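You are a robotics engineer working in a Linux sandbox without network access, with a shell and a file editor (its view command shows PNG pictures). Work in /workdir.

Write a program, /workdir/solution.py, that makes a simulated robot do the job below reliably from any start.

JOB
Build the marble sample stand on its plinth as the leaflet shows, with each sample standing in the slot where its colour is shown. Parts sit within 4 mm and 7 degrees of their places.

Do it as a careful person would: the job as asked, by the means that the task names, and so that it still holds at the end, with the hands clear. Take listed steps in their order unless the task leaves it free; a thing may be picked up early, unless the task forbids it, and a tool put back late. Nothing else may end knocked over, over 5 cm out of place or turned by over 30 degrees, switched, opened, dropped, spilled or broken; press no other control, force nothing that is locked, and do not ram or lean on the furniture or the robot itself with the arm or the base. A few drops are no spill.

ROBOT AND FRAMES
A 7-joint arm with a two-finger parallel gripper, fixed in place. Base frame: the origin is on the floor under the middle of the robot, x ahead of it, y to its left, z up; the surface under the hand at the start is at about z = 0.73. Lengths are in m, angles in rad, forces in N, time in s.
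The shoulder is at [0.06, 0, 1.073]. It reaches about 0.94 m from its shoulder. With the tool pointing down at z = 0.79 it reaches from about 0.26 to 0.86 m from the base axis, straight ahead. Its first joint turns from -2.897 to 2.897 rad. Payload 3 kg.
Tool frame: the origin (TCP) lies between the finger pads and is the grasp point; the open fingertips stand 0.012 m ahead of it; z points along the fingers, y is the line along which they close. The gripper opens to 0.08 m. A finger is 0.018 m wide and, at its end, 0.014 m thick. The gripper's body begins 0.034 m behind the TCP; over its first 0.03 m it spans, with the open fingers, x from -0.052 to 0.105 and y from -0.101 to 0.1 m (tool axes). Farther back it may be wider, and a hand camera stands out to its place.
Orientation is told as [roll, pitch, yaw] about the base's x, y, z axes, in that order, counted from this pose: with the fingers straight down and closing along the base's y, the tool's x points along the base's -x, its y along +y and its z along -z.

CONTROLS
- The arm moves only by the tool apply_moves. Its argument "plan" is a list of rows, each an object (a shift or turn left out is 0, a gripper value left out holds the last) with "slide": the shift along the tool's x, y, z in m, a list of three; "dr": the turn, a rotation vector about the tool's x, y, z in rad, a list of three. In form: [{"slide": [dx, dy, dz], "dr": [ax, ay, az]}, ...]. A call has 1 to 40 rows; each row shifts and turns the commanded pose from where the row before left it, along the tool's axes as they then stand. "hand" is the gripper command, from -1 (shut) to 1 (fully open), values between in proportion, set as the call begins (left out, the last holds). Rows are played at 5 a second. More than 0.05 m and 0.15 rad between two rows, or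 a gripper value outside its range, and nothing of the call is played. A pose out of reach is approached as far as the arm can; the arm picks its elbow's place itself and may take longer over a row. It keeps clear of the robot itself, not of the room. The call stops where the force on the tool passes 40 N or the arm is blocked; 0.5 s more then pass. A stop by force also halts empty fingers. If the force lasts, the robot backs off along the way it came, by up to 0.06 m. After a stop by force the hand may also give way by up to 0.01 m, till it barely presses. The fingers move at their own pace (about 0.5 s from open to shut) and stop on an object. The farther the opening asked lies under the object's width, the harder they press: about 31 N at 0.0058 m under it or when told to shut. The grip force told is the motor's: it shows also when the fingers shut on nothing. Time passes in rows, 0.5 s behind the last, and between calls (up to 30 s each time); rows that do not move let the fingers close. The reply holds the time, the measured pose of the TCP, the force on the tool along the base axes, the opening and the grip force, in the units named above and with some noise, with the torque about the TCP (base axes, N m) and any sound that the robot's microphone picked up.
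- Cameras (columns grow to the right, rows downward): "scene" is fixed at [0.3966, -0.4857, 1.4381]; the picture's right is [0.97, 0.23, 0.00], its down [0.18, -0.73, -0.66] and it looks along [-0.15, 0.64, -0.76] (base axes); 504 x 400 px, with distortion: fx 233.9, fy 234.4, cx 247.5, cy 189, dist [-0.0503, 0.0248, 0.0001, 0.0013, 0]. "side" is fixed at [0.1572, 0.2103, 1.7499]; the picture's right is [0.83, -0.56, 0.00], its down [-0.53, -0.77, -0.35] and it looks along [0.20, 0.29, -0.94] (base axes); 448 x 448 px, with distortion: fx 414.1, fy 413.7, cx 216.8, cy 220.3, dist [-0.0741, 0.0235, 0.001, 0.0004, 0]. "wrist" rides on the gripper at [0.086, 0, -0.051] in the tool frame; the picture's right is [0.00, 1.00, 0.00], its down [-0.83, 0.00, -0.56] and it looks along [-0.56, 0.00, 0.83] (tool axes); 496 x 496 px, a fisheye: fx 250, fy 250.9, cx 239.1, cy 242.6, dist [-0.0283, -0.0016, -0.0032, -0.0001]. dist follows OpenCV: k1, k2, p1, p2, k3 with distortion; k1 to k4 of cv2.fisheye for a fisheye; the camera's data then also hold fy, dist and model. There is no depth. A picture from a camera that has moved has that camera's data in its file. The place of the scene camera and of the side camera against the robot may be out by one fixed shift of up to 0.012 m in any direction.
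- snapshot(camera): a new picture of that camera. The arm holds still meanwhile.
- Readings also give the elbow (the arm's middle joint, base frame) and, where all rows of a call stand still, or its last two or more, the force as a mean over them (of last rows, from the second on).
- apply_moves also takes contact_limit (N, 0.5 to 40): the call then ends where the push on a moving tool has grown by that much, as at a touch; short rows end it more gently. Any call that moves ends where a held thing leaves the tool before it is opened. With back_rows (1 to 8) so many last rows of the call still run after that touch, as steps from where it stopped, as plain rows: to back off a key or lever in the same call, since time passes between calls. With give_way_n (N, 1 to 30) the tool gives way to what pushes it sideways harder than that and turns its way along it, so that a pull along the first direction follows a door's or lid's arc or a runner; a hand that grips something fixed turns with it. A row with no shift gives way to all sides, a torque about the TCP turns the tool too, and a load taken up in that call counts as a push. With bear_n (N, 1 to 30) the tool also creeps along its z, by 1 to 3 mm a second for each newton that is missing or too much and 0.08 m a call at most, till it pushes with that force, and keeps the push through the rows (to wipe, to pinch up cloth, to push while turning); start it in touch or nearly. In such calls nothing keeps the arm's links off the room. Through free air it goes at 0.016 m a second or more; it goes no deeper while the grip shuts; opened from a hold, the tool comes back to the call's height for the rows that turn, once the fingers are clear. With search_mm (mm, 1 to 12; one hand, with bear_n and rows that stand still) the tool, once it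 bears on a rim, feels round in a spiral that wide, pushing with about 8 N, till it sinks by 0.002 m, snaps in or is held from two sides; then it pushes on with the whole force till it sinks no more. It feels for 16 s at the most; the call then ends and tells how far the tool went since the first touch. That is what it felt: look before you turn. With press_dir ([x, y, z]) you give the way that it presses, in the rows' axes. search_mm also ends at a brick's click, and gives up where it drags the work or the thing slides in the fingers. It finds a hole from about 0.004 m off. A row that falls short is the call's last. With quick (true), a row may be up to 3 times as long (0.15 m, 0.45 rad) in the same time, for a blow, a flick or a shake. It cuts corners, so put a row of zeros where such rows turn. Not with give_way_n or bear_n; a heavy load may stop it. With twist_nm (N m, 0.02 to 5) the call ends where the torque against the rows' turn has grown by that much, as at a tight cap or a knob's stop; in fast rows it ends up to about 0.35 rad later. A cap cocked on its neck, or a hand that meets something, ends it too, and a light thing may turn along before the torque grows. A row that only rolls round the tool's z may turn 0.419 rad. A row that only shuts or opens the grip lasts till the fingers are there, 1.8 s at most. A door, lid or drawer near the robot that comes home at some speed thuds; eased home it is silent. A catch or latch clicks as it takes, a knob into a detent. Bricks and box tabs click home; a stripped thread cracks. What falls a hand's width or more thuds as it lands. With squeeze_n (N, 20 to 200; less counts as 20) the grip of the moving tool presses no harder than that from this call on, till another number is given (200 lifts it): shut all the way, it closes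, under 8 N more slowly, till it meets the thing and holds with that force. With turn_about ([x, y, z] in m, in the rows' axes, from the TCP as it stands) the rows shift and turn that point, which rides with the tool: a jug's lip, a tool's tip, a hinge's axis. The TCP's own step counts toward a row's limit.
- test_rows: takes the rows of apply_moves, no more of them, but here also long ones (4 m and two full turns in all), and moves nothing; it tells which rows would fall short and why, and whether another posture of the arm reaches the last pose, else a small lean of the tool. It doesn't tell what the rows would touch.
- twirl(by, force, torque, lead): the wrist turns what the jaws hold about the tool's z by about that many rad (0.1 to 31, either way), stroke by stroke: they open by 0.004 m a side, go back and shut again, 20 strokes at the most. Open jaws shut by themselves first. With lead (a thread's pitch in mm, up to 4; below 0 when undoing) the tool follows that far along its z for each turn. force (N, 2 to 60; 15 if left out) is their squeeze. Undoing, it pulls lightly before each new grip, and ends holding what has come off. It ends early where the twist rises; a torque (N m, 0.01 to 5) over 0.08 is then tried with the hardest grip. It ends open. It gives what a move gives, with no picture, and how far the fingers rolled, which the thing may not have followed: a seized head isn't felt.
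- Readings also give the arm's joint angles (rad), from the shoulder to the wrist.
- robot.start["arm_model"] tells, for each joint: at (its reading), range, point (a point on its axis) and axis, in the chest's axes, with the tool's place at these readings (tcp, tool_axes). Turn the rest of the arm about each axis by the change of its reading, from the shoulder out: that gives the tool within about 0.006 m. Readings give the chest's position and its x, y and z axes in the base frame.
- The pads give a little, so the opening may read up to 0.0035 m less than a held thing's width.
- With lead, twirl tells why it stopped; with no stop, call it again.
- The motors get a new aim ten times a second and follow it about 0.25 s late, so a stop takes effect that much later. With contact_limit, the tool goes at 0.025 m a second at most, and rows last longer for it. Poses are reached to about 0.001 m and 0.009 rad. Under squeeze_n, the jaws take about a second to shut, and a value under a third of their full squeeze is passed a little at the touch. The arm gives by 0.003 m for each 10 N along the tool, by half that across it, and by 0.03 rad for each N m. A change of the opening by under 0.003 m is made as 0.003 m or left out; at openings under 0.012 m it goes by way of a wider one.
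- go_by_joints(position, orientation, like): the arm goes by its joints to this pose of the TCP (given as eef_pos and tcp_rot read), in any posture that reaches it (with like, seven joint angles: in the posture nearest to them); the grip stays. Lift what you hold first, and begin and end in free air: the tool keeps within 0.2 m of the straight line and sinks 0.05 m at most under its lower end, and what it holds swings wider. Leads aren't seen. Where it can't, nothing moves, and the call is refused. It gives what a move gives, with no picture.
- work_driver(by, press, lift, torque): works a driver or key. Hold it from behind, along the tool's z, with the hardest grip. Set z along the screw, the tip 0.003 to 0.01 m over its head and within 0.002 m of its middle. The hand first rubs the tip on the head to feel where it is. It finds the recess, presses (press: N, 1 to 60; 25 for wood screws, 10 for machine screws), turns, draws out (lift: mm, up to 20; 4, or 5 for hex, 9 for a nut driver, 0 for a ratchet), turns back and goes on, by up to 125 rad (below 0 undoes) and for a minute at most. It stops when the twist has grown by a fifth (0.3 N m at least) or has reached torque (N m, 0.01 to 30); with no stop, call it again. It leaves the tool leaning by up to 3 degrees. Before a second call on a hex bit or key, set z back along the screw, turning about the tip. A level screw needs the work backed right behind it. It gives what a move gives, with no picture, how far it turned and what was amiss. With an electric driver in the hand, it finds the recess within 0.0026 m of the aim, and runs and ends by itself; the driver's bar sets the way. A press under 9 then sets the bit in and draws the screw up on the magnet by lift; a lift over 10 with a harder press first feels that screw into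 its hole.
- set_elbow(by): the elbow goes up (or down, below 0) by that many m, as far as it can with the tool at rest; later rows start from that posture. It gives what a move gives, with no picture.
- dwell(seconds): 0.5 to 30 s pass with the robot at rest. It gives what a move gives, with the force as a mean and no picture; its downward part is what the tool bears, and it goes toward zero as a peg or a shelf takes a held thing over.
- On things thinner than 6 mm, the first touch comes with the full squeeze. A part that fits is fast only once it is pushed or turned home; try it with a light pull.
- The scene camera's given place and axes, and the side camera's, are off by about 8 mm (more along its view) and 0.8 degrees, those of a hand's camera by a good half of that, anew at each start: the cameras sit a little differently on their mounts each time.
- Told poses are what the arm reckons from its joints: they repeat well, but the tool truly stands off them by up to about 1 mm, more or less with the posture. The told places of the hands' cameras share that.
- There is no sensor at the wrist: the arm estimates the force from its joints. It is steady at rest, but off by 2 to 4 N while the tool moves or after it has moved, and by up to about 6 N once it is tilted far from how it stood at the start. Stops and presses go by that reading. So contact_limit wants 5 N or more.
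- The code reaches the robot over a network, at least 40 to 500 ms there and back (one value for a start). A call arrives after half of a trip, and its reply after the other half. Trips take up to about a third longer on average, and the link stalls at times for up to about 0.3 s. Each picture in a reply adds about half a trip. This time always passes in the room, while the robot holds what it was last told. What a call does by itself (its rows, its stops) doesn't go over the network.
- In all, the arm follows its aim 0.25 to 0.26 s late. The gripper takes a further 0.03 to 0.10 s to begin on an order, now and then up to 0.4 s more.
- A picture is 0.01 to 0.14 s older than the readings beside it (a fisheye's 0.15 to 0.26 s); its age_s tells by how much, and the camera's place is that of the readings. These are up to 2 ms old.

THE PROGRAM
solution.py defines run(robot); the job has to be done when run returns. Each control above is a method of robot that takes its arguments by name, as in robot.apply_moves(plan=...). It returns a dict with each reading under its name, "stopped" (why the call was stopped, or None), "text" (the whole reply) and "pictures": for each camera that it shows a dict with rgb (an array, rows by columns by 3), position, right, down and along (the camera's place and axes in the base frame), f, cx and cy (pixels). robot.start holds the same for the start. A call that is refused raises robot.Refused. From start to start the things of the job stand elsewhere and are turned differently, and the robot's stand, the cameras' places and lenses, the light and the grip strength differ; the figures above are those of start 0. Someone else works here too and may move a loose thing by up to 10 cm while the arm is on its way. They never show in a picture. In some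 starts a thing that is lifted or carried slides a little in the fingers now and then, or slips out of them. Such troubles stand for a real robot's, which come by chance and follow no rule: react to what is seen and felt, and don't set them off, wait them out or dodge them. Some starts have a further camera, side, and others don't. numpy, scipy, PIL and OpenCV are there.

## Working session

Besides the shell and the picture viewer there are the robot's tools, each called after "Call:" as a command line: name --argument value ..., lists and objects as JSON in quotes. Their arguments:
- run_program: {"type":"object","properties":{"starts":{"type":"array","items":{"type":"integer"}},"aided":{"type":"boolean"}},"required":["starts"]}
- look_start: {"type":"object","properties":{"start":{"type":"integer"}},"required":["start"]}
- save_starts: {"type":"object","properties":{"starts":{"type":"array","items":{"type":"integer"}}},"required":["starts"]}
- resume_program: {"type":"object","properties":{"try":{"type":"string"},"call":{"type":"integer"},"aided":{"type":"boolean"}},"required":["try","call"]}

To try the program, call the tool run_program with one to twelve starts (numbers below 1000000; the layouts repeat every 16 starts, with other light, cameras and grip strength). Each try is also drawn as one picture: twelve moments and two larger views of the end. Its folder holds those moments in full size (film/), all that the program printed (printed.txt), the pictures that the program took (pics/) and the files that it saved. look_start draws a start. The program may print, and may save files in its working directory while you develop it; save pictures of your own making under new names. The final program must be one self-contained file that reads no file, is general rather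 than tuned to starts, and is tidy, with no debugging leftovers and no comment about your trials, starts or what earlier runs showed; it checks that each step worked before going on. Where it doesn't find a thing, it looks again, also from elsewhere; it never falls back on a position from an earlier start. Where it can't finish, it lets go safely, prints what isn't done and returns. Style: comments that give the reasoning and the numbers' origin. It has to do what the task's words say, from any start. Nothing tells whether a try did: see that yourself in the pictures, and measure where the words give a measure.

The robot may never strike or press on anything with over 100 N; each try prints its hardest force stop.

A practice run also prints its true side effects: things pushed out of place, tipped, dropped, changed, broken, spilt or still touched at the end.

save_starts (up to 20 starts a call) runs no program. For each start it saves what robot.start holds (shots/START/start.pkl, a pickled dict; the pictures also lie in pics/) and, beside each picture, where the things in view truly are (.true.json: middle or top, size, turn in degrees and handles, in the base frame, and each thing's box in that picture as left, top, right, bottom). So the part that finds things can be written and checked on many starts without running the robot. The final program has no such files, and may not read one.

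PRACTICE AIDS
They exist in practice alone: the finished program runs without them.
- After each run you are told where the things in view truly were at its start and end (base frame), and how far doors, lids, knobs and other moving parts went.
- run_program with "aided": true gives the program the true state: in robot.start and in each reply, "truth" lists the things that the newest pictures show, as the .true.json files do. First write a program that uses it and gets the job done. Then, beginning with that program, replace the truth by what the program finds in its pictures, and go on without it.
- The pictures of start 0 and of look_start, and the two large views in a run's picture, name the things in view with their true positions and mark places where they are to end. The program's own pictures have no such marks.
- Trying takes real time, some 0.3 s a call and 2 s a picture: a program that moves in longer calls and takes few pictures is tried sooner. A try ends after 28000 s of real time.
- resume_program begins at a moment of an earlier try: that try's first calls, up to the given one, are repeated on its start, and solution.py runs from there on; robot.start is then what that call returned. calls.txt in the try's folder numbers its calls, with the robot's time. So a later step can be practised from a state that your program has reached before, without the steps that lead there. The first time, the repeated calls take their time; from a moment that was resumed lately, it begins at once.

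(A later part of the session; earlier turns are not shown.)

Call:
run_program --starts '[48,49,50,52,53,54,55,56,57,58,60,61]' --aided true

```text
start 48: the program ran to its end; ended at 510 s after 324 calls; force stops 0; side effects: none; picture: runs/014_start48/film.png
truly, at the start (base frame, m): stepped cheek middle [0.668, 0.485, 0.823], turned -49.0 degrees; stepped cheek middle [0.712, 0.436, 0.823], turned -49.0 degrees; slotted rail middle [0.465, 0.214, 0.742], turned -176.0 degrees; slotted rail middle [0.603, 0.313, 0.742], turned -61.0 degrees; header sign middle [0.233, 0.802, 0.759], turned -54.0 degrees; black marble sample middle [0.141, 0.734, 0.761], turned -54.0 degrees; yellow marble sample middle [0.234, 0.701, 0.761], turned -54.0 degrees; green marble sample middle [0.136, 0.833, 0.761], turned -54.0 degrees; red marble sample middle [0.185, 0.767, 0.761], turned -54.0 degrees; white marble sample middle [0.145, 0.635, 0.761], turned -54.0 degrees; blue marble sample middle [0.096, 0.701, 0.761], turned -54.0 degrees; brown marble sample middle [0.189, 0.668, 0.761], turned -54.0 degrees; pink marble sample middle [0.048, 0.767, 0.761], turned -54.0 degrees; grey marble sample middle [0.092, 0.8, 0.761], turned -54.0 degrees; stand plinth middle [0.423, 0.564, 0.741], turned -45.0 degrees; cheek holder middle [0.69, 0.46, 0.742], turned -49.0 degrees
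truly, at the end (base frame, m): stepped cheek middle [0.364, 0.652, 0.823], turned -45.0 degrees; stepped cheek middle [0.511, 0.505, 0.823], turned -45.0 degrees; slotted rail middle [0.415, 0.557, 0.782], turned 135.0 degrees; slotted rail middle [0.447, 0.589, 0.824], turned -45.0 degrees; header sign middle [0.47, 0.612, 0.903], turned -45.0 degrees; black marble sample middle [0.338, 0.567, 0.765], turned -44.0 degrees; yellow marble sample middle [0.381, 0.523, 0.765], turned -45.0 degrees; green marble sample middle [0.425, 0.479, 0.765], turned -45.0 degrees; red marble sample middle [0.372, 0.601, 0.807], turned -45.0 degrees; white marble sample middle [0.302, 0.444, 0.755], turned -45.0 degrees; blue marble sample middle [0.458, 0.513, 0.807], turned -45.0 degrees; brown marble sample middle [0.189, 0.668, 0.761], turned -54.0 degrees; pink marble sample middle [0.048, 0.767, 0.761], turned -54.0 degrees; grey marble sample middle [0.092, 0.8, 0.761], turned -54.0 degrees; stand plinth middle [0.423, 0.564, 0.741], turned -45.0 degrees; sample holder middle [0.165, 0.752, 0.739], turned -54.0 degrees
Stopped, since the centre sample of the middle row could not be put in. Not in place: centre sample of the middle row, left sample of the back row, right sample of the back row, centre sample of the back row.

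start 49: the program ran to its end; ended at 487 s after 270 calls; force stops 0; side effects: none; picture: runs/014_start49/film.png
truly, at the start (base frame, m): stepped cheek middle [0.727, -0.338, 0.823], turned -104.0 degrees; stepped cheek middle [0.711, -0.402, 0.823], turned -104.0 degrees; slotted rail middle [0.421, -0.282, 0.742], turned 169.0 degrees; slotted rail middle [0.605, -0.364, 0.742], turned -91.0 degrees; header sign middle [0.626, 0.186, 0.759], turned -97.0 degrees; black marble sample middle [0.511, 0.201, 0.761], turned -97.0 degrees; yellow marble sample middle [0.556, 0.113, 0.761], turned -97.0 degrees; green marble sample middle [0.576, 0.275, 0.761], turned -97.0 degrees; red marble sample middle [0.566, 0.194, 0.761], turned -97.0 degrees; white marble sample middle [0.447, 0.126, 0.761], turned -97.0 degrees; blue marble sample middle [0.457, 0.208, 0.761], turned -97.0 degrees; brown marble sample middle [0.501, 0.119, 0.761], turned -97.0 degrees; pink marble sample middle [0.467, 0.289, 0.761], turned -97.0 degrees; grey marble sample middle [0.522, 0.282, 0.761], turned -97.0 degrees; cheek holder middle [0.719, -0.37, 0.742], turned -104.0 degrees
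truly, at the end (base frame, m): stepped cheek middle [0.668, 0.004, 0.823], turned -90.0 degrees; stepped cheek middle [0.667, -0.204, 0.823], turned -90.0 degrees; slotted rail middle [0.636, -0.1, 0.782], turned 90.0 degrees; slotted rail middle [0.682, -0.1, 0.824], turned 90.0 degrees; header sign middle [0.714, -0.1, 0.903], turned -90.0 degrees; black marble sample middle [0.59, -0.039, 0.765], turned -90.0 degrees; yellow marble sample middle [0.479, -0.104, 0.755], turned -90.0 degrees; green marble sample middle [0.59, -0.162, 0.765], turned -90.0 degrees; red marble sample middle [0.566, 0.194, 0.761], turned -97.0 degrees; white marble sample middle [0.447, 0.126, 0.761], turned -97.0 degrees; blue marble sample middle [0.457, 0.208, 0.761], turned -97.0 degrees; brown marble sample middle [0.501, 0.119, 0.761], turned -97.0 degrees; pink marble sample middle [0.467, 0.289, 0.761], turned -97.0 degrees; grey marble sample middle [0.522, 0.282, 0.761], turned -97.0 degrees; stand plinth middle [0.648, -0.1, 0.741], turned -90.0 degrees; sample holder middle [0.541, 0.197, 0.739], turned -97.0 degrees
The centre sample of the front row: it is not where it was.
The centre sample of the front row: it doesn't show in the fingers.
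Stopped, since the centre sample of the front row could not be put in. Not in place: centre sample of the front row, left sample of the middle row, right sample of the middle row, centre sample of the middle row, left sample of the back row, right sample of the back row, centre sample of the back row.

start 50: the program ran to its end; ended at 559 s after 289 calls; force stops 0; side effects: none; picture: runs/014_start50/film.png
truly, at the start (base frame, m): stepped cheek middle [0.857, -0.198, 0.823], turned -117.0 degrees; stepped cheek middle [0.827, -0.257, 0.823], turned -117.0 degrees; slotted rail middle [0.417, -0.071, 0.742], turned 59.0 degrees; slotted rail middle [0.659, -0.316, 0.742], turned -121.0 degrees; header sign middle [0.755, 0.243, 0.759], turned -95.0 degrees; black marble sample middle [0.64, 0.252, 0.761], turned -95.0 degrees; yellow marble sample middle [0.688, 0.166, 0.761], turned -95.0 degrees; green marble sample middle [0.702, 0.329, 0.761], turned -95.0 degrees; red marble sample middle [0.695, 0.248, 0.761], turned -95.0 degrees; white marble sample middle [0.578, 0.175, 0.761], turned -95.0 degrees; blue marble sample middle [0.585, 0.257, 0.761], turned -95.0 degrees; brown marble sample middle [0.633, 0.171, 0.761], turned -95.0 degrees; pink marble sample middle [0.592, 0.339, 0.761], turned -95.0 degrees; grey marble sample middle [0.647, 0.334, 0.761], turned -95.0 degrees; white marble tile middle [0.532, 0.467, 0.737], turned -94.0 degrees; green marble tile middle [0.6, 0.469, 0.737], turned -95.0 degrees
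truly, at the end (base frame, m): stepped cheek middle [0.668, 0.054, 0.823], turned -90.0 degrees; stepped cheek middle [0.668, -0.154, 0.823], turned -90.0 degrees; slotted rail middle [0.636, -0.051, 0.782], turned 90.0 degrees; slotted rail middle [0.682, -0.05, 0.824], turned -90.0 degrees; header sign middle [0.714, -0.05, 0.903], turned -90.0 degrees; black marble sample middle [0.59, 0.011, 0.765], turned -90.0 degrees; yellow marble sample middle [0.478, -0.05, 0.755], turned -90.0 degrees; green marble sample middle [0.59, -0.112, 0.765], turned -90.0 degrees; red marble sample middle [0.695, 0.248, 0.761], turned -95.0 degrees; white marble sample middle [0.578, 0.175, 0.761], turned -95.0 degrees; blue marble sample middle [0.585, 0.257, 0.761], turned -95.0 degrees; brown marble sample middle [0.633, 0.171, 0.761], turned -95.0 degrees; pink marble sample middle [0.592, 0.339, 0.761], turned -95.0 degrees; grey marble sample middle [0.647, 0.334, 0.761], turned -95.0 degrees; stand plinth middle [0.648, -0.05, 0.741], turned -90.0 degrees; sample holder middle [0.67, 0.25, 0.739], turned -95.0 degrees
The centre sample of the front row: it is not where it was.
Stopped, since the centre sample of the front row could not be put in. Not in place: centre sample of the front row, left sample of the middle row, right sample of the middle row, centre sample of the middle row, left sample of the back row, right sample of the back row, centre sample of the back row.

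start 52: the program ran to its end; ended at 617 s after 381 calls; force stops 0; side effects: none; picture: runs/014_start52/film.png
truly, at the start (base frame, m): stepped cheek middle [0.761, -0.191, 0.823], turned -94.0 degrees; stepped cheek middle [0.756, -0.257, 0.823], turned -94.0 degrees; slotted rail middle [0.513, -0.162, 0.742], turned 2.0 degrees; slotted rail middle [0.512, -0.351, 0.742], turned 1.0 degrees; header sign middle [0.744, 0.289, 0.759], turned -104.0 degrees; black marble sample middle [0.633, 0.317, 0.761], turned -104.0 degrees; yellow marble sample middle [0.666, 0.224, 0.761], turned -104.0 degrees; green marble sample middle [0.706, 0.383, 0.761], turned -104.0 degrees; red marble sample middle [0.686, 0.304, 0.761], turned -104.0 degrees; white marble sample middle [0.56, 0.251, 0.761], turned -104.0 degrees; blue marble sample middle [0.58, 0.33, 0.761], turned -104.0 degrees; brown marble sample middle [0.613, 0.238, 0.761], turned -104.0 degrees; pink marble sample middle [0.599, 0.41, 0.761], turned -104.0 degrees; grey marble sample middle [0.653, 0.397, 0.761], turned -104.0 degrees; white marble tile middle [0.532, 0.517, 0.737], turned -94.0 degrees; green marble tile middle [0.6, 0.519, 0.737], turned -95.0 degrees
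truly, at the end (base frame, m): stepped cheek middle [0.668, 0.104, 0.823], turned -90.0 degrees; stepped cheek middle [0.668, -0.104, 0.823], turned -90.0 degrees; slotted rail middle [0.681, 0.0, 0.824], turned 90.0 degrees; slotted rail middle [0.636, 0.0, 0.782], turned 90.0 degrees; header sign middle [0.714, 0.0, 0.903], turned -90.0 degrees; black marble sample middle [0.59, 0.062, 0.765], turned -90.0 degrees; yellow marble sample middle [0.59, 0.0, 0.765], turned -90.0 degrees; green marble sample middle [0.59, -0.062, 0.765], turned -90.0 degrees; red marble sample middle [0.637, 0.063, 0.807], turned -90.0 degrees; white marble sample middle [0.479, -0.003, 0.755], turned -90.0 degrees; blue marble sample middle [0.636, -0.061, 0.807], turned -89.0 degrees; brown marble sample middle [0.613, 0.238, 0.761], turned -104.0 degrees; pink marble sample middle [0.599, 0.41, 0.761], turned -104.0 degrees; grey marble sample middle [0.653, 0.397, 0.761], turned -104.0 degrees; stand plinth middle [0.648, 0.0, 0.741], turned -90.0 degrees; cheek holder middle [0.759, -0.224, 0.742], turned -94.0 degrees
Stopped, since the centre sample of the middle row could not be put in. Not in place: centre sample of the middle row, left sample of the back row, right sample of the back row, centre sample of the back row.

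start 53: the program ran to its end; ended at 401 s after 204 calls; force stops 1, the hardest at 41 N; side effects: none; picture: runs/014_start53/film.png
truly, at the start (base frame, m): stepped cheek middle [0.744, -0.223, 0.823], turned -77.0 degrees; stepped cheek middle [0.758, -0.287, 0.823], turned -77.0 degrees; slotted rail middle [0.563, -0.319, 0.742], turned -63.0 degrees; slotted rail middle [0.369, -0.05, 0.742], turned 73.0 degrees; header sign middle [0.647, 0.289, 0.759], turned -97.0 degrees; black marble sample middle [0.533, 0.303, 0.761], turned -97.0 degrees; yellow marble sample middle [0.578, 0.215, 0.761], turned -97.0 degrees; green marble sample middle [0.598, 0.377, 0.761], turned -97.0 degrees; red marble sample middle [0.588, 0.296, 0.761], turned -97.0 degrees; white marble sample middle [0.468, 0.228, 0.761], turned -97.0 degrees; blue marble sample middle [0.478, 0.309, 0.761], turned -97.0 degrees; brown marble sample middle [0.523, 0.221, 0.761], turned -97.0 degrees; pink marble sample middle [0.488, 0.391, 0.761], turned -97.0 degrees; grey marble sample middle [0.543, 0.384, 0.761], turned -97.0 degrees; stand plinth middle [0.648, 0.0, 0.741], turned -90.0 degrees
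truly, at the end (base frame, m): stepped cheek middle [0.389, 0.121, 0.772], turned -108.0 degrees; stepped cheek middle [0.47, -0.171, 0.736], turned 122.0 degrees; slotted rail middle [0.428, 0.018, 0.77], turned -80.0 degrees; slotted rail middle [0.411, 0.013, 0.744], turned 156.0 degrees; header sign middle [0.506, -0.006, 0.759], turned -92.0 degrees; black marble sample middle [0.534, 0.306, 0.761], turned -98.0 degrees; yellow marble sample middle [0.577, 0.218, 0.761], turned -98.0 degrees; green marble sample middle [0.599, 0.38, 0.761], turned -98.0 degrees; red marble sample middle [0.588, 0.299, 0.761], turned -98.0 degrees; white marble sample middle [0.468, 0.232, 0.761], turned -98.0 degrees; blue marble sample middle [0.479, 0.314, 0.761], turned -98.0 degrees; brown marble sample middle [0.523, 0.225, 0.761], turned -98.0 degrees; pink marble sample middle [0.49, 0.395, 0.761], turned -98.0 degrees; grey marble sample middle [0.545, 0.388, 0.761], turned -98.0 degrees; stand plinth middle [0.648, 0.0, 0.741], turned -90.0 degrees; sample holder middle [0.564, 0.303, 0.739], turned -98.0 degrees
The header: it doesn't show in the fingers.
The header: it doesn't show in the fingers.
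The header: the hand met something on its way down.
The header: there is no room to grip it.
The header: there is no room to grip it.
The header: there is no room to grip it.
The header: there is no room to grip it.
Stopped, since the header could not be put in. Not in place: header, left sample of the front row, right sample of the front row, centre sample of the front row, left sample of the middle row, right sample of the middle row, centre sample of the middle row, left sample of the back row, right sample of the back row, centre sample of the back row.

start 54: the program ran to its end; ended at 567 s after 320 calls; force stops 0; side effects: none; picture: runs/014_start54/film.png
truly, at the start (base frame, m): stepped cheek middle [0.695, 0.362, 0.823], turned -53.0 degrees; stepped cheek middle [0.735, 0.31, 0.823], turned -53.0 degrees; slotted rail middle [0.527, 0.16, 0.742], turned 62.0 degrees; slotted rail middle [0.788, 0.259, 0.742], turned 45.0 degrees; header sign middle [0.37, 0.74, 0.759], turned -48.0 degrees; black marble sample middle [0.285, 0.662, 0.761], turned -48.0 degrees; yellow marble sample middle [0.381, 0.638, 0.761], turned -48.0 degrees; green marble sample middle [0.271, 0.76, 0.761], turned -48.0 degrees; red marble sample middle [0.326, 0.699, 0.761], turned -48.0 degrees; white marble sample middle [0.299, 0.565, 0.761], turned -48.0 degrees; blue marble sample middle [0.244, 0.625, 0.761], turned -48.0 degrees; brown marble sample middle [0.34, 0.602, 0.761], turned -48.0 degrees; pink marble sample middle [0.189, 0.686, 0.761], turned -48.0 degrees; grey marble sample middle [0.23, 0.723, 0.761], turned -48.0 degrees
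truly, at the end (base frame, m): stepped cheek middle [0.469, 0.546, 0.823], turned -45.0 degrees; stepped cheek middle [0.616, 0.398, 0.823], turned -45.0 degrees; slotted rail middle [0.52, 0.449, 0.782], turned -45.0 degrees; slotted rail middle [0.553, 0.481, 0.824], turned 135.0 degrees; header sign middle [0.575, 0.505, 0.903], turned 135.0 degrees; black marble sample middle [0.444, 0.461, 0.765], turned -45.0 degrees; yellow marble sample middle [0.41, 0.337, 0.755], turned -45.0 degrees; green marble sample middle [0.532, 0.373, 0.765], turned -44.0 degrees; red marble sample middle [0.326, 0.699, 0.761], turned -48.0 degrees; white marble sample middle [0.299, 0.565, 0.761], turned -48.0 degrees; blue marble sample middle [0.244, 0.625, 0.761], turned -48.0 degrees; brown marble sample middle [0.34, 0.602, 0.761], turned -48.0 degrees; pink marble sample middle [0.189, 0.686, 0.761], turned -48.0 degrees; grey marble sample middle [0.23, 0.723, 0.761], turned -48.0 degrees; stand plinth middle [0.529, 0.458, 0.741], turned -45.0 degrees; cheek holder middle [0.715, 0.336, 0.742], turned -53.0 degrees
The front rail: it is not where it was.
The header: it doesn't show in the fingers.
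The header: it has not stayed in its seat.
Stopped, since the centre sample of the front row could not be put in. Not in place: centre sample of the front row, left sample of the middle row, right sample of the middle row, centre sample of the middle row, left sample of the back row, right sample of the back row, centre sample of the back row.

start 55: the program ran to its end; ended at 849 s after 500 calls; force stops 0; side effects: none; picture: runs/014_start55/film.png
truly, at the start (base frame, m): stepped cheek middle [0.733, 0.453, 0.823], turned -49.0 degrees; stepped cheek middle [0.777, 0.403, 0.823], turned -49.0 degrees; slotted rail middle [0.495, 0.212, 0.742], turned -18.0 degrees; slotted rail middle [0.69, 0.274, 0.742], turned -57.0 degrees; header sign middle [0.265, 0.714, 0.759], turned -41.0 degrees; black marble sample middle [0.189, 0.627, 0.761], turned -41.0 degrees; yellow marble sample middle [0.287, 0.614, 0.761], turned -41.0 degrees; green marble sample middle [0.164, 0.723, 0.761], turned -41.0 degrees; red marble sample middle [0.225, 0.669, 0.761], turned -41.0 degrees; white marble sample middle [0.214, 0.532, 0.761], turned -41.0 degrees; blue marble sample middle [0.153, 0.586, 0.761], turned -41.0 degrees; brown marble sample middle [0.25, 0.573, 0.761], turned -41.0 degrees; pink marble sample middle [0.091, 0.641, 0.761], turned -41.0 degrees; grey marble sample middle [0.128, 0.682, 0.761], turned -41.0 degrees; stand plinth middle [0.494, 0.494, 0.741], turned -45.0 degrees
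truly, at the end (base frame, m): stepped cheek middle [0.434, 0.581, 0.823], turned -45.0 degrees; stepped cheek middle [0.581, 0.434, 0.823], turned -45.0 degrees; slotted rail middle [0.485, 0.485, 0.782], turned -45.0 degrees; slotted rail middle [0.517, 0.517, 0.824], turned 135.0 degrees; header sign middle [0.541, 0.54, 0.903], turned -45.0 degrees; black marble sample middle [0.409, 0.496, 0.765], turned -45.0 degrees; yellow marble sample middle [0.373, 0.374, 0.755], turned -45.0 degrees; green marble sample middle [0.497, 0.409, 0.765], turned -45.0 degrees; red marble sample middle [0.225, 0.669, 0.761], turned -41.0 degrees; white marble sample middle [0.214, 0.532, 0.761], turned -41.0 degrees; blue marble sample middle [0.153, 0.586, 0.761], turned -41.0 degrees; brown marble sample middle [0.25, 0.573, 0.761], turned -41.0 degrees; pink marble sample middle [0.091, 0.641, 0.761], turned -41.0 degrees; grey marble sample middle [0.128, 0.682, 0.761], turned -41.0 degrees; stand plinth middle [0.493, 0.493, 0.741], turned -45.0 degrees; sample holder middle [0.209, 0.65, 0.739], turned -41.0 degrees
Looking again, since the rail was not found.
The header: it doesn't show in the fingers.
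The header: it does not go in.
Stopped, since the centre sample of the front row could not be put in. Not in place: centre sample of the front row, left sample of the middle row, right sample of the middle row, centre sample of the middle row, left sample of the back row, right sample of the back row, centre sample of the back row.

start 56: the program ran to its end; ended at 652 s after 371 calls; force stops 0; side effects: none; picture: runs/014_start56/film.png
truly, at the start (base frame, m): stepped cheek middle [0.812, 0.38, 0.823], turned -48.0 degrees; stepped cheek middle [0.856, 0.331, 0.823], turned -48.0 degrees; slotted rail middle [0.62, 0.171, 0.742], turned 141.0 degrees; slotted rail middle [0.754, 0.202, 0.742], turned -36.0 degrees; header sign middle [0.412, 0.669, 0.759], turned -48.0 degrees; black marble sample middle [0.327, 0.591, 0.761], turned -48.0 degrees; yellow marble sample middle [0.423, 0.568, 0.761], turned -48.0 degrees; green marble sample middle [0.312, 0.689, 0.761], turned -48.0 degrees; red marble sample middle [0.367, 0.628, 0.761], turned -48.0 degrees; white marble sample middle [0.342, 0.493, 0.761], turned -48.0 degrees; blue marble sample middle [0.286, 0.554, 0.761], turned -48.0 degrees; brown marble sample middle [0.382, 0.531, 0.761], turned -48.0 degrees; pink marble sample middle [0.231, 0.614, 0.761], turned -48.0 degrees; grey marble sample middle [0.271, 0.652, 0.761], turned -48.0 degrees
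truly, at the end (base frame, m): stepped cheek middle [0.54, 0.546, 0.823], turned -45.0 degrees; stepped cheek middle [0.687, 0.399, 0.823], turned -45.0 degrees; slotted rail middle [0.592, 0.45, 0.782], turned 135.0 degrees; slotted rail middle [0.623, 0.482, 0.824], turned -45.0 degrees; header sign middle [0.647, 0.505, 0.903], turned -45.0 degrees; black marble sample middle [0.516, 0.461, 0.765], turned -45.0 degrees; yellow marble sample middle [0.559, 0.417, 0.765], turned -45.0 degrees; green marble sample middle [0.603, 0.373, 0.765], turned -45.0 degrees; red marble sample middle [0.548, 0.494, 0.807], turned -44.0 degrees; white marble sample middle [0.479, 0.338, 0.755], turned -45.0 degrees; blue marble sample middle [0.636, 0.406, 0.807], turned -45.0 degrees; brown marble sample middle [0.382, 0.531, 0.761], turned -48.0 degrees; pink marble sample middle [0.231, 0.614, 0.761], turned -48.0 degrees; grey marble sample middle [0.271, 0.652, 0.761], turned -48.0 degrees; stand plinth middle [0.6, 0.458, 0.741], turned -45.0 degrees; sample holder middle [0.349, 0.611, 0.739], turned -48.0 degrees
The header: it has not stayed in its seat.
Stopped, since the centre sample of the middle row could not be put in. Not in place: centre sample of the middle row, left sample of the back row, right sample of the back row, centre sample of the back row.

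start 57: the program ran to its end; ended at 616 s after 379 calls; force stops 0; side effects: none; picture: runs/014_start57/film.png
truly, at the start (base frame, m): stepped cheek middle [0.809, -0.176, 0.823], turned -91.0 degrees; stepped cheek middle [0.808, -0.242, 0.823], turned -91.0 degrees; slotted rail middle [0.386, -0.285, 0.742], turned -44.0 degrees; slotted rail middle [0.625, -0.274, 0.742], turned -98.0 degrees; header sign middle [0.704, 0.331, 0.759], turned -85.0 degrees; black marble sample middle [0.59, 0.321, 0.761], turned -85.0 degrees; yellow marble sample middle [0.652, 0.244, 0.761], turned -85.0 degrees; green marble sample middle [0.637, 0.407, 0.761], turned -85.0 degrees; red marble sample middle [0.645, 0.326, 0.761], turned -85.0 degrees; white marble sample middle [0.543, 0.234, 0.761], turned -85.0 degrees; blue marble sample middle [0.535, 0.316, 0.761], turned -85.0 degrees; brown marble sample middle [0.597, 0.239, 0.761], turned -85.0 degrees; pink marble sample middle [0.528, 0.397, 0.761], turned -85.0 degrees; grey marble sample middle [0.582, 0.402, 0.761], turned -85.0 degrees; stand plinth middle [0.648, 0.0, 0.741], turned -90.0 degrees
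truly, at the end (base frame, m): stepped cheek middle [0.668, 0.104, 0.823], turned -90.0 degrees; stepped cheek middle [0.668, -0.104, 0.823], turned -90.0 degrees; slotted rail middle [0.682, 0.0, 0.824], turned 90.0 degrees; slotted rail middle [0.636, 0.0, 0.782], turned 90.0 degrees; header sign middle [0.715, 0.001, 0.903], turned -90.0 degrees; black marble sample middle [0.59, 0.062, 0.765], turned -90.0 degrees; yellow marble sample middle [0.59, 0.0, 0.765], turned -89.0 degrees; green marble sample middle [0.59, -0.062, 0.765], turned -90.0 degrees; red marble sample middle [0.636, 0.062, 0.807], turned -89.0 degrees; white marble sample middle [0.478, -0.003, 0.755], turned -90.0 degrees; blue marble sample middle [0.637, -0.062, 0.807], turned -90.0 degrees; brown marble sample middle [0.597, 0.239, 0.761], turned -85.0 degrees; pink marble sample middle [0.528, 0.397, 0.761], turned -85.0 degrees; grey marble sample middle [0.583, 0.402, 0.761], turned -85.0 degrees; stand plinth middle [0.648, 0.0, 0.741], turned -90.0 degrees; sample holder middle [0.62, 0.323, 0.739], turned -85.0 degrees
The centre sample of the front row: it does not come up.
Stopped, since the centre sample of the middle row could not be put in. Not in place: centre sample of the middle row, left sample of the back row, right sample of the back row, centre sample of the back row.

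start 58: the program ran to its end; ended at 500 s after 324 calls; force stops 0; side effects: none; picture: runs/014_start58/film.png
truly, at the start (base frame, m): stepped cheek middle [0.743, 0.498, 0.823], turned -39.0 degrees; stepped cheek middle [0.794, 0.456, 0.823], turned -39.0 degrees; slotted rail middle [0.596, 0.155, 0.742], turned -36.0 degrees; slotted rail middle [0.718, 0.197, 0.742], turned -24.0 degrees; header sign middle [0.328, 0.622, 0.759], turned -40.0 degrees; black marble sample middle [0.254, 0.534, 0.761], turned -40.0 degrees; yellow marble sample middle [0.352, 0.524, 0.761], turned -40.0 degrees; green marble sample middle [0.226, 0.629, 0.761], turned -40.0 degrees; red marble sample middle [0.289, 0.576, 0.761], turned -40.0 degrees; white marble sample middle [0.281, 0.439, 0.761], turned -40.0 degrees; blue marble sample middle [0.218, 0.492, 0.761], turned -40.0 degrees; brown marble sample middle [0.317, 0.482, 0.761], turned -40.0 degrees; pink marble sample middle [0.156, 0.545, 0.761], turned -40.0 degrees; grey marble sample middle [0.191, 0.587, 0.761], turned -40.0 degrees; stand plinth middle [0.564, 0.423, 0.741], turned -45.0 degrees
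truly, at the end (base frame, m): stepped cheek middle [0.505, 0.511, 0.823], turned -45.0 degrees; stepped cheek middle [0.652, 0.364, 0.823], turned -45.0 degrees; slotted rail middle [0.556, 0.415, 0.782], turned -45.0 degrees; slotted rail middle [0.588, 0.447, 0.824], turned -45.0 degrees; header sign middle [0.611, 0.47, 0.903], turned -45.0 degrees; black marble sample middle [0.479, 0.425, 0.765], turned -45.0 degrees; yellow marble sample middle [0.523, 0.382, 0.765], turned -45.0 degrees; green marble sample middle [0.568, 0.338, 0.765], turned -45.0 degrees; red marble sample middle [0.512, 0.46, 0.807], turned -45.0 degrees; white marble sample middle [0.444, 0.303, 0.755], turned -45.0 degrees; blue marble sample middle [0.6, 0.372, 0.807], turned -45.0 degrees; brown marble sample middle [0.317, 0.482, 0.761], turned -40.0 degrees; pink marble sample middle [0.156, 0.545, 0.761], turned -40.0 degrees; grey marble sample middle [0.191, 0.587, 0.761], turned -40.0 degrees; stand plinth middle [0.564, 0.423, 0.741], turned -45.0 degrees; sample holder middle [0.273, 0.557, 0.739], turned -40.0 degrees
Stopped, since the centre sample of the middle row could not be put in. Not in place: centre sample of the middle row, left sample of the back row, right sample of the back row, centre sample of the back row.

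start 60: the program ran to its end; ended at 759 s after 410 calls; force stops 0; side effects: none; picture: runs/014_start60/film.png
truly, at the start (base frame, m): stepped cheek middle [0.642, 0.513, 0.823], turned -63.0 degrees; stepped cheek middle [0.672, 0.455, 0.823], turned -63.0 degrees; slotted rail middle [0.29, 0.353, 0.742], turned -105.0 degrees; slotted rail middle [0.581, 0.317, 0.742], turned -60.0 degrees; header sign middle [0.241, 0.792, 0.759], turned -39.0 degrees; black marble sample middle [0.169, 0.703, 0.761], turned -39.0 degrees; yellow marble sample middle [0.267, 0.694, 0.761], turned -39.0 degrees; green marble sample middle [0.14, 0.797, 0.761], turned -39.0 degrees; red marble sample middle [0.203, 0.745, 0.761], turned -39.0 degrees; white marble sample middle [0.198, 0.608, 0.761], turned -39.0 degrees; blue marble sample middle [0.134, 0.66, 0.761], turned -39.0 degrees; brown marble sample middle [0.232, 0.651, 0.761], turned -39.0 degrees; pink marble sample middle [0.07, 0.712, 0.761], turned -39.0 degrees; grey marble sample middle [0.105, 0.754, 0.761], turned -39.0 degrees; cheek holder middle [0.657, 0.484, 0.742], turned -63.0 degrees; stand plinth middle [0.423, 0.564, 0.741], turned -45.0 degrees
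truly, at the end (base frame, m): stepped cheek middle [0.363, 0.652, 0.823], turned -45.0 degrees; stepped cheek middle [0.51, 0.505, 0.823], turned -45.0 degrees; slotted rail middle [0.414, 0.556, 0.782], turned -45.0 degrees; slotted rail middle [0.447, 0.588, 0.824], turned -45.0 degrees; header sign middle [0.47, 0.611, 0.903], turned -45.0 degrees; black marble sample middle [0.338, 0.567, 0.765], turned -45.0 degrees; yellow marble sample middle [0.382, 0.523, 0.765], turned -45.0 degrees; green marble sample middle [0.426, 0.48, 0.765], turned -45.0 degrees; red marble sample middle [0.371, 0.599, 0.807], turned -45.0 degrees; white marble sample middle [0.302, 0.443, 0.755], turned -44.0 degrees; blue marble sample middle [0.458, 0.511, 0.807], turned -45.0 degrees; brown marble sample middle [0.232, 0.651, 0.761], turned -39.0 degrees; pink marble sample middle [0.07, 0.712, 0.761], turned -39.0 degrees; grey marble sample middle [0.105, 0.754, 0.761], turned -39.0 degrees; stand plinth middle [0.423, 0.564, 0.741], turned -45.0 degrees; sample holder middle [0.188, 0.726, 0.739], turned -39.0 degrees
The front rail: the arm was stopped on its way (stopped in row 2: the held thing left the tool; the commanded pose is now the measured one).
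The header: it has not stayed in its seat.
Stopped, since the centre sample of the middle row could not be put in. Not in place: centre sample of the middle row, left sample of the back row, right sample of the back row, centre sample of the back row.

start 61: the program ran to its end; ended at 201 s after 113 calls; force stops 0; side effects: none; picture: runs/014_start61/film.png
truly, at the start (base frame, m): stepped cheek middle [0.717, -0.321, 0.823], turned -92.0 degrees; stepped cheek middle [0.714, -0.386, 0.823], turned -92.0 degrees; slotted rail middle [0.486, -0.117, 0.742], turned 96.0 degrees; slotted rail middle [0.503, -0.38, 0.742], turned 104.0 degrees; header sign middle [0.717, 0.168, 0.759], turned -114.0 degrees; black marble sample middle [0.611, 0.214, 0.761], turned -114.0 degrees; yellow marble sample middle [0.629, 0.117, 0.761], turned -114.0 degrees; green marble sample middle [0.695, 0.267, 0.761], turned -114.0 degrees; red marble sample middle [0.662, 0.192, 0.761], turned -114.0 degrees; white marble sample middle [0.528, 0.161, 0.761], turned -114.0 degrees; blue marble sample middle [0.561, 0.236, 0.761], turned -114.0 degrees; brown marble sample middle [0.578, 0.139, 0.761], turned -114.0 degrees; pink marble sample middle [0.594, 0.311, 0.761], turned -114.0 degrees; grey marble sample middle [0.644, 0.289, 0.761], turned -114.0 degrees; sample holder middle [0.639, 0.202, 0.739], turned -114.0 degrees; stand plinth middle [0.648, -0.1, 0.741], turned -90.0 degrees
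truly, at the end (base frame, m): stepped cheek middle [0.668, 0.004, 0.823], turned -90.0 degrees; stepped cheek middle [0.668, -0.204, 0.823], turned -90.0 degrees; slotted rail middle [0.636, -0.1, 0.782], turned 90.0 degrees; slotted rail middle [0.533, -0.373, 0.744], turned 103.0 degrees; header sign middle [0.717, 0.168, 0.759], turned -114.0 degrees; black marble sample middle [0.611, 0.214, 0.761], turned -114.0 degrees; yellow marble sample middle [0.629, 0.117, 0.761], turned -114.0 degrees; green marble sample middle [0.695, 0.267, 0.761], turned -114.0 degrees; red marble sample middle [0.662, 0.192, 0.761], turned -114.0 degrees; white marble sample middle [0.528, 0.161, 0.761], turned -114.0 degrees; blue marble sample middle [0.561, 0.236, 0.761], turned -114.0 degrees; brown marble sample middle [0.578, 0.139, 0.761], turned -114.0 degrees; pink marble sample middle [0.594, 0.311, 0.761], turned -114.0 degrees; grey marble sample middle [0.644, 0.289, 0.761], turned -114.0 degrees; cheek holder middle [0.715, -0.353, 0.742], turned -92.0 degrees; stand plinth middle [0.648, -0.1, 0.741], turned -90.0 degrees
The back rail: it does not come up.
The back rail: the arm was stopped on its way (stopped in row 2: the held thing left the tool; the commanded pose is now the measured one).
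The back rail: there is no room to grip it.
The back rail: there is no room to grip it.
The back rail: there is no room to grip it.
The back rail: there is no room to grip it.
The back rail: there is no room to grip it.
Stopped, since the back rail could not be put in. Not in place: back rail, header, left sample of the front row, right sample of the front row, centre sample of the front row, left sample of the middle row, right sample of the middle row, centre sample of the middle row, left sample of the back row, right sample of the back row, centre sample of the back row.
```

```bash
cd /workdir; ls; wc -l src/*.py dev/*.py; cat src/a_geom.py
```

```text
build.py
dev
old
pics
runs
shots
solution.py
src
start0
truthtab.py
   210 src/a_geom.py
    53 src/b_view.py
   181 src/c_fit.py
   192 src/d_find.py
   146 src/e_arm.py
   239 src/f_plan.py
   238 src/g_bench.py
   333 src/h_job.py
    32 dev/base0.py
    38 dev/check.py
    54 dev/fitplinth.py
    35 dev/harness.py
    30 dev/hold_test.py
   115 dev/lib.py
    43 dev/plan_test.py
     7 dev/view.py
    42 dev/vis0.py
    11 dev/x_survey.py
    22 dev/x_wobble.py
  2021 total
from contextlib import suppress

import numpy as np
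import cv2
from scipy.optimize import least_squares, linear_sum_assignment
from scipy.spatial.transform import Rotation

# Poses are 4x4 matrices in metres; figures of the parts are written in millimetres.
MM = 1e-3
DEG = np.pi / 180
X, Y, Z = np.eye(3)
HERE = np.eye(4)


class Trouble(Exception):
    """A step did not go as planned."""


def shift(x=0.0, y=0.0, z=0.0):
    pose = np.eye(4)
    pose[:3, 3] = x, y, z
    return pose


def turn(vector):
    pose = np.eye(4)
    pose[:3, :3] = Rotation.from_rotvec(vector).as_matrix()
    return pose


def step(six):
    """The pose made of a shift and a rotation vector."""
    return shift(*six[:3]) @ turn(six[3:])


def as_six(pose):
    return np.r_[pose[:3, 3], Rotation.from_matrix(pose[:3, :3]).as_rotvec()]


def inv(pose):
    out = np.eye(4)
    out[:3, :3] = pose[:3, :3].T
    out[:3, 3] = -pose[:3, :3].T @ pose[:3, 3]
    return out


def apply(pose, points):
    return points @ pose[:3, :3].T + pose[:3, 3]


def raised(pose, height):
    return shift(z=height) @ pose


def level(pose):
    """The same pose with its z axis upright."""
    return shift(*pose[:3, 3]) @ turn(Z * heading(pose))


def wrap(angle):
    return (angle + np.pi) % (2 * np.pi) - np.pi


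def heading(pose):
    return np.arctan2(pose[1, 0], pose[0, 0])


def spread(low, high, spacing):
    """The middles of equal pieces of an interval that are no longer than spacing."""
    n = max(1, int(np.ceil((high - low) / spacing)))
    return low + (np.arange(n) + 0.5) * (high - low) / n


def all_round(degrees, spacing):
    return np.arange(0, degrees, spacing) * DEG


def lattice(*axes):
    return np.stack(np.meshgrid(*axes, indexing="ij"), -1).reshape(-1, len(axes))


def skin(boxes, spacing):
    """Points all over the surfaces of boxes, corners and edges included."""
    out = []
    for box in boxes:
        points = lattice(*[np.linspace(a, b, int(np.ceil((b - a) / spacing)) + 1) for a, b in box])
        out.append(points[(np.isclose(points, box[:, 0]) | np.isclose(points, box[:, 1])).any(1)])
    return np.vstack(out)


def distance(boxes, points):
    """Signed distance of each point from the nearest of the boxes."""
    off = np.abs(points[:, None] - boxes.mean(2)) - 0.5 * (boxes[..., 1] - boxes[..., 0])
    return (np.linalg.norm(np.maximum(off, 0), axis=2) + np.minimum(off.max(2), 0)).min(1)


def hidden(boxes, eye, points, margin):
    """Whether the boxes, grown by margin, stand between the eye and each point."""
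    ray = points - eye
    ray = np.where(np.abs(ray) < 1e-9, 1e-9, ray)[:, None]
    a, b = (boxes[..., 0] - margin - eye) / ray, (boxes[..., 1] + margin - eye) / ray
    enter, leave = np.minimum(a, b).max(2), np.maximum(a, b).min(2)
    return ((enter < leave) & (enter < 1) & (leave > 0)).any(1)


def boxes_mm(rows):
    return np.array(rows, float).reshape(-1, 3, 2) * MM


class Shape:
    """Boxes (x0, x1, y0, y1, z0, z1 in mm) less cut-outs, with the edges that a picture shows."""

    def __init__(self, solids, cuts=(), piece=6 * MM, rounding=0.3 * MM):
        self.solids, self.cuts, self.rounding = boxes_mm(solids), boxes_mm(cuts), rounding
        self.bounds = np.c_[self.solids[..., 0].min(0), self.solids[..., 1].max(0)]
        self.skin = skin(self.solids, 6 * MM)
        self.core = skin(self.solids + np.array([2 * MM, -2 * MM]), 8 * MM)
        planes = [np.unique(np.r_[self.solids, self.cuts][:, a].round(6)) for a in range(3)]
        cells = lattice(*[0.5 * (p[1:] + p[:-1]) for p in planes])
        full = distance(self.solids, cells) < 0
        if len(self.cuts):
            full &= distance(self.cuts, cells) > 0
        full = np.pad(full.reshape([len(p) - 1 for p in planes]), 1)
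        # An outer edge runs where just one of the four cells round a grid line is solid. Short
        # edges get four pieces too: they alone tell where a part is along its length.
        pieces = []
        for a, b, c in ((0, 1, 2), (1, 2, 0), (2, 0, 1)):
            grid = full.transpose(a, b, c)
            for j, k in np.ndindex(len(planes[b]), len(planes[c])):
                four = grid[:, j:j + 2, k:k + 2].reshape(-1, 4)
                kind = np.where(four.sum(1) == 1, four.argmax(1), -1)
                ends = np.flatnonzero(np.diff(kind))
                for first, last in zip(ends[:-1], ends[1:]):
                    if kind[last] < 0:
                        continue
                    e = np.eye(3)
                    low, high = planes[a][first] + MM, planes[a][last] - MM
                    middles = spread(low, high, np.clip((high - low) / 3.9, MM, piece))
                    for m in middles:
                        pieces.append((m * e[a] + planes[b][j] * e[b] + planes[c][k] * e[c],
                                       e[a] * (high - low) / len(middles),
                                       e[b] * (1 - 2 * (kind[last] // 2)),
                                       e[c] * (1 - 2 * (kind[last] % 2))))
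        pieces = np.array(pieces)
        self.middle, self.run, self.faces = pieces[:, 0], pieces[:, 1], pieces[:, 2:]
        # The rim of a cut-out is told apart, since the dark side of it is known.
        self.rim = (distance(self.cuts, self.middle) < 1e-6 if len(self.cuts)
                    else np.zeros(len(pieces), bool))


def centred(x, y, half_x, half_y, z0, z1):
    return x - half_x, x + half_x, y - half_y, y + half_y, z0, z1


# The kit, as measured in close pictures. In each part's frame x runs to the right, y to the
# back and z up, as the part stands in the finished stand. Every joint has 1.5 mm of play.
PITCH = 62          # from one sample slot to the next
CHEEK_X, CHEEK_Y = 104, 20      # the plinth's long slots
FRONT_Y = -58       # the plinth's row of sample slots
CHEEK_DEPTH, SAMPLE_DEPTH = 16, 12      # of their slots
SEATS = ((-32, 40), (14, 82))   # y and floor of the rail seats in a cheek, each 12 deep
FORK = (46, 156)    # y and floor of the fork in a cheek's post
RAIL_NOTCH, HEADER_NOTCH = 6, 12        # depth of the notches by which they straddle the cheeks

# Plinth, rail and the two holders have their origin in the middle of their top.
PLINTH = Shape([centred(0, 0, 125, 88, -22, 0)],
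               [centred(s * CHEEK_X, CHEEK_Y, 6.75, 56.75, -CHEEK_DEPTH, 0) for s in (-1, 1)]
               + [centred(k * PITCH, FRONT_Y, 25.75, 6.75, -SAMPLE_DEPTH, 0) for k in (-1, 0, 1)])
RAIL = Shape([centred(0, 0, 120, 14, -24, 0)],
             [centred(k * PITCH, 0, 25.75, 6.75, -SAMPLE_DEPTH, 0) for k in (-1, 0, 1)]
             + [centred(s * CHEEK_X, 0, 6.75, 14, -24, RAIL_NOTCH - 24) for s in (-1, 1)])
RACK = Shape([centred(0, 0, 130, 105, -18, 0)], piece=10 * MM)
CHEEK_HOLDER = Shape([centred(0, 0, 60, 70, -24, 0)],
                     [centred(x, 0, 6.75, 56.75, -18, 0) for x in (-33, 33)], piece=8 * MM)
# Cheek, header and sample have theirs in the middle of their foot.
CHEEK = Shape([(-6, 6) + yz for yz in (
    (-56, 56, 0, 40), (-56, -46.75, 0, 52), (-17.25, 56, 0, 52), (-8.5, 56, 0, 82),
    (-8.5, -0.75, 0, 94), (28.75, 56, 0, 94), (36, 56, 0, 156), (36, 42.25, 0, 174),
    (49.75, 56, 0, 174))])
HEADER = Shape([centred(0, 0, 120, 3, 0, 46)],
               [centred(s * CHEEK_X, 0, 6.75, 3, 0, HEADER_NOTCH) for s in (-1, 1)])
SAMPLE = Shape([centred(0, 0, 25, 6, 0, 50)], piece=4 * MM, rounding=1.2 * MM)
# The leaflet is an A3 sheet; its origin is the middle of its lower edge, and z runs up the sheet.
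LEAFLET = Shape([(-210, 210, 0, 2, 0, 297)], piece=15 * MM)
LEAFLET_LEAN = 30 * DEG

# Where the parts stand in their holders as they are delivered.
CHEEKS_HELD = [shift(x * MM, 0, -18 * MM) for x in (-33, 33)]
SAMPLES_HELD = [shift(x * MM, y * MM, -12 * MM) for y in (-85, -30, 25) for x in (-82, 0, 82)]
HEADER_HELD = shift(0, 85 * MM, -12 * MM)

# The hand in the tool frame: the body in three tiers, a housing on one side, the camera's stalk
# and the camera on the other.
HAND_BODY = boxes_mm([(-19, 19, -102, 102, -55, -35), (-24, 24, -104, 104, -80, -55),
                      (-32, 32, -104, 104, -130, -80), (-53, -19, -15, 15, -90, -46),
                      (-48, 48, -48, 48, -230, -130)])
HAND_CAMERA = boxes_mm([(25, 80, -7, 7, -102, -68), (72, 104, -15, 15, -92, -49),
                        (104, 117, -15, 15, -92, -58)])
DOWN = np.diag([-1.0, 1.0, -1.0, 1.0])      # the tool's axes at zero roll, pitch and yaw
# The wrist camera's nominal place in the tool frame (columns: right, down, along).
MOUNT = np.array([[0, -0.8265, -0.5629, 0.0862], [1, 0, 0, 0.0005],
                  [0, -0.5629, 0.8265, -0.0511], [0, 0, 0, 1]])


def fingers(opening):
    """The boxes of both fingers: the tip, the slanting shank in two steps, and the carriage."""
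    w = opening / MM / 2
    one = [(-9, 9, w, w + 15, -9, 12), (-10, 10, w + 4, w + 21, -19, -9),
           (-11, 11, w + 6, w + 27, -26, -19), (-11, 11, w + 4, w + 27, -37, -26)]
    return boxes_mm(one + [(a, b, -d, -c, e, f) for a, b, c, d, e, f in one])
```

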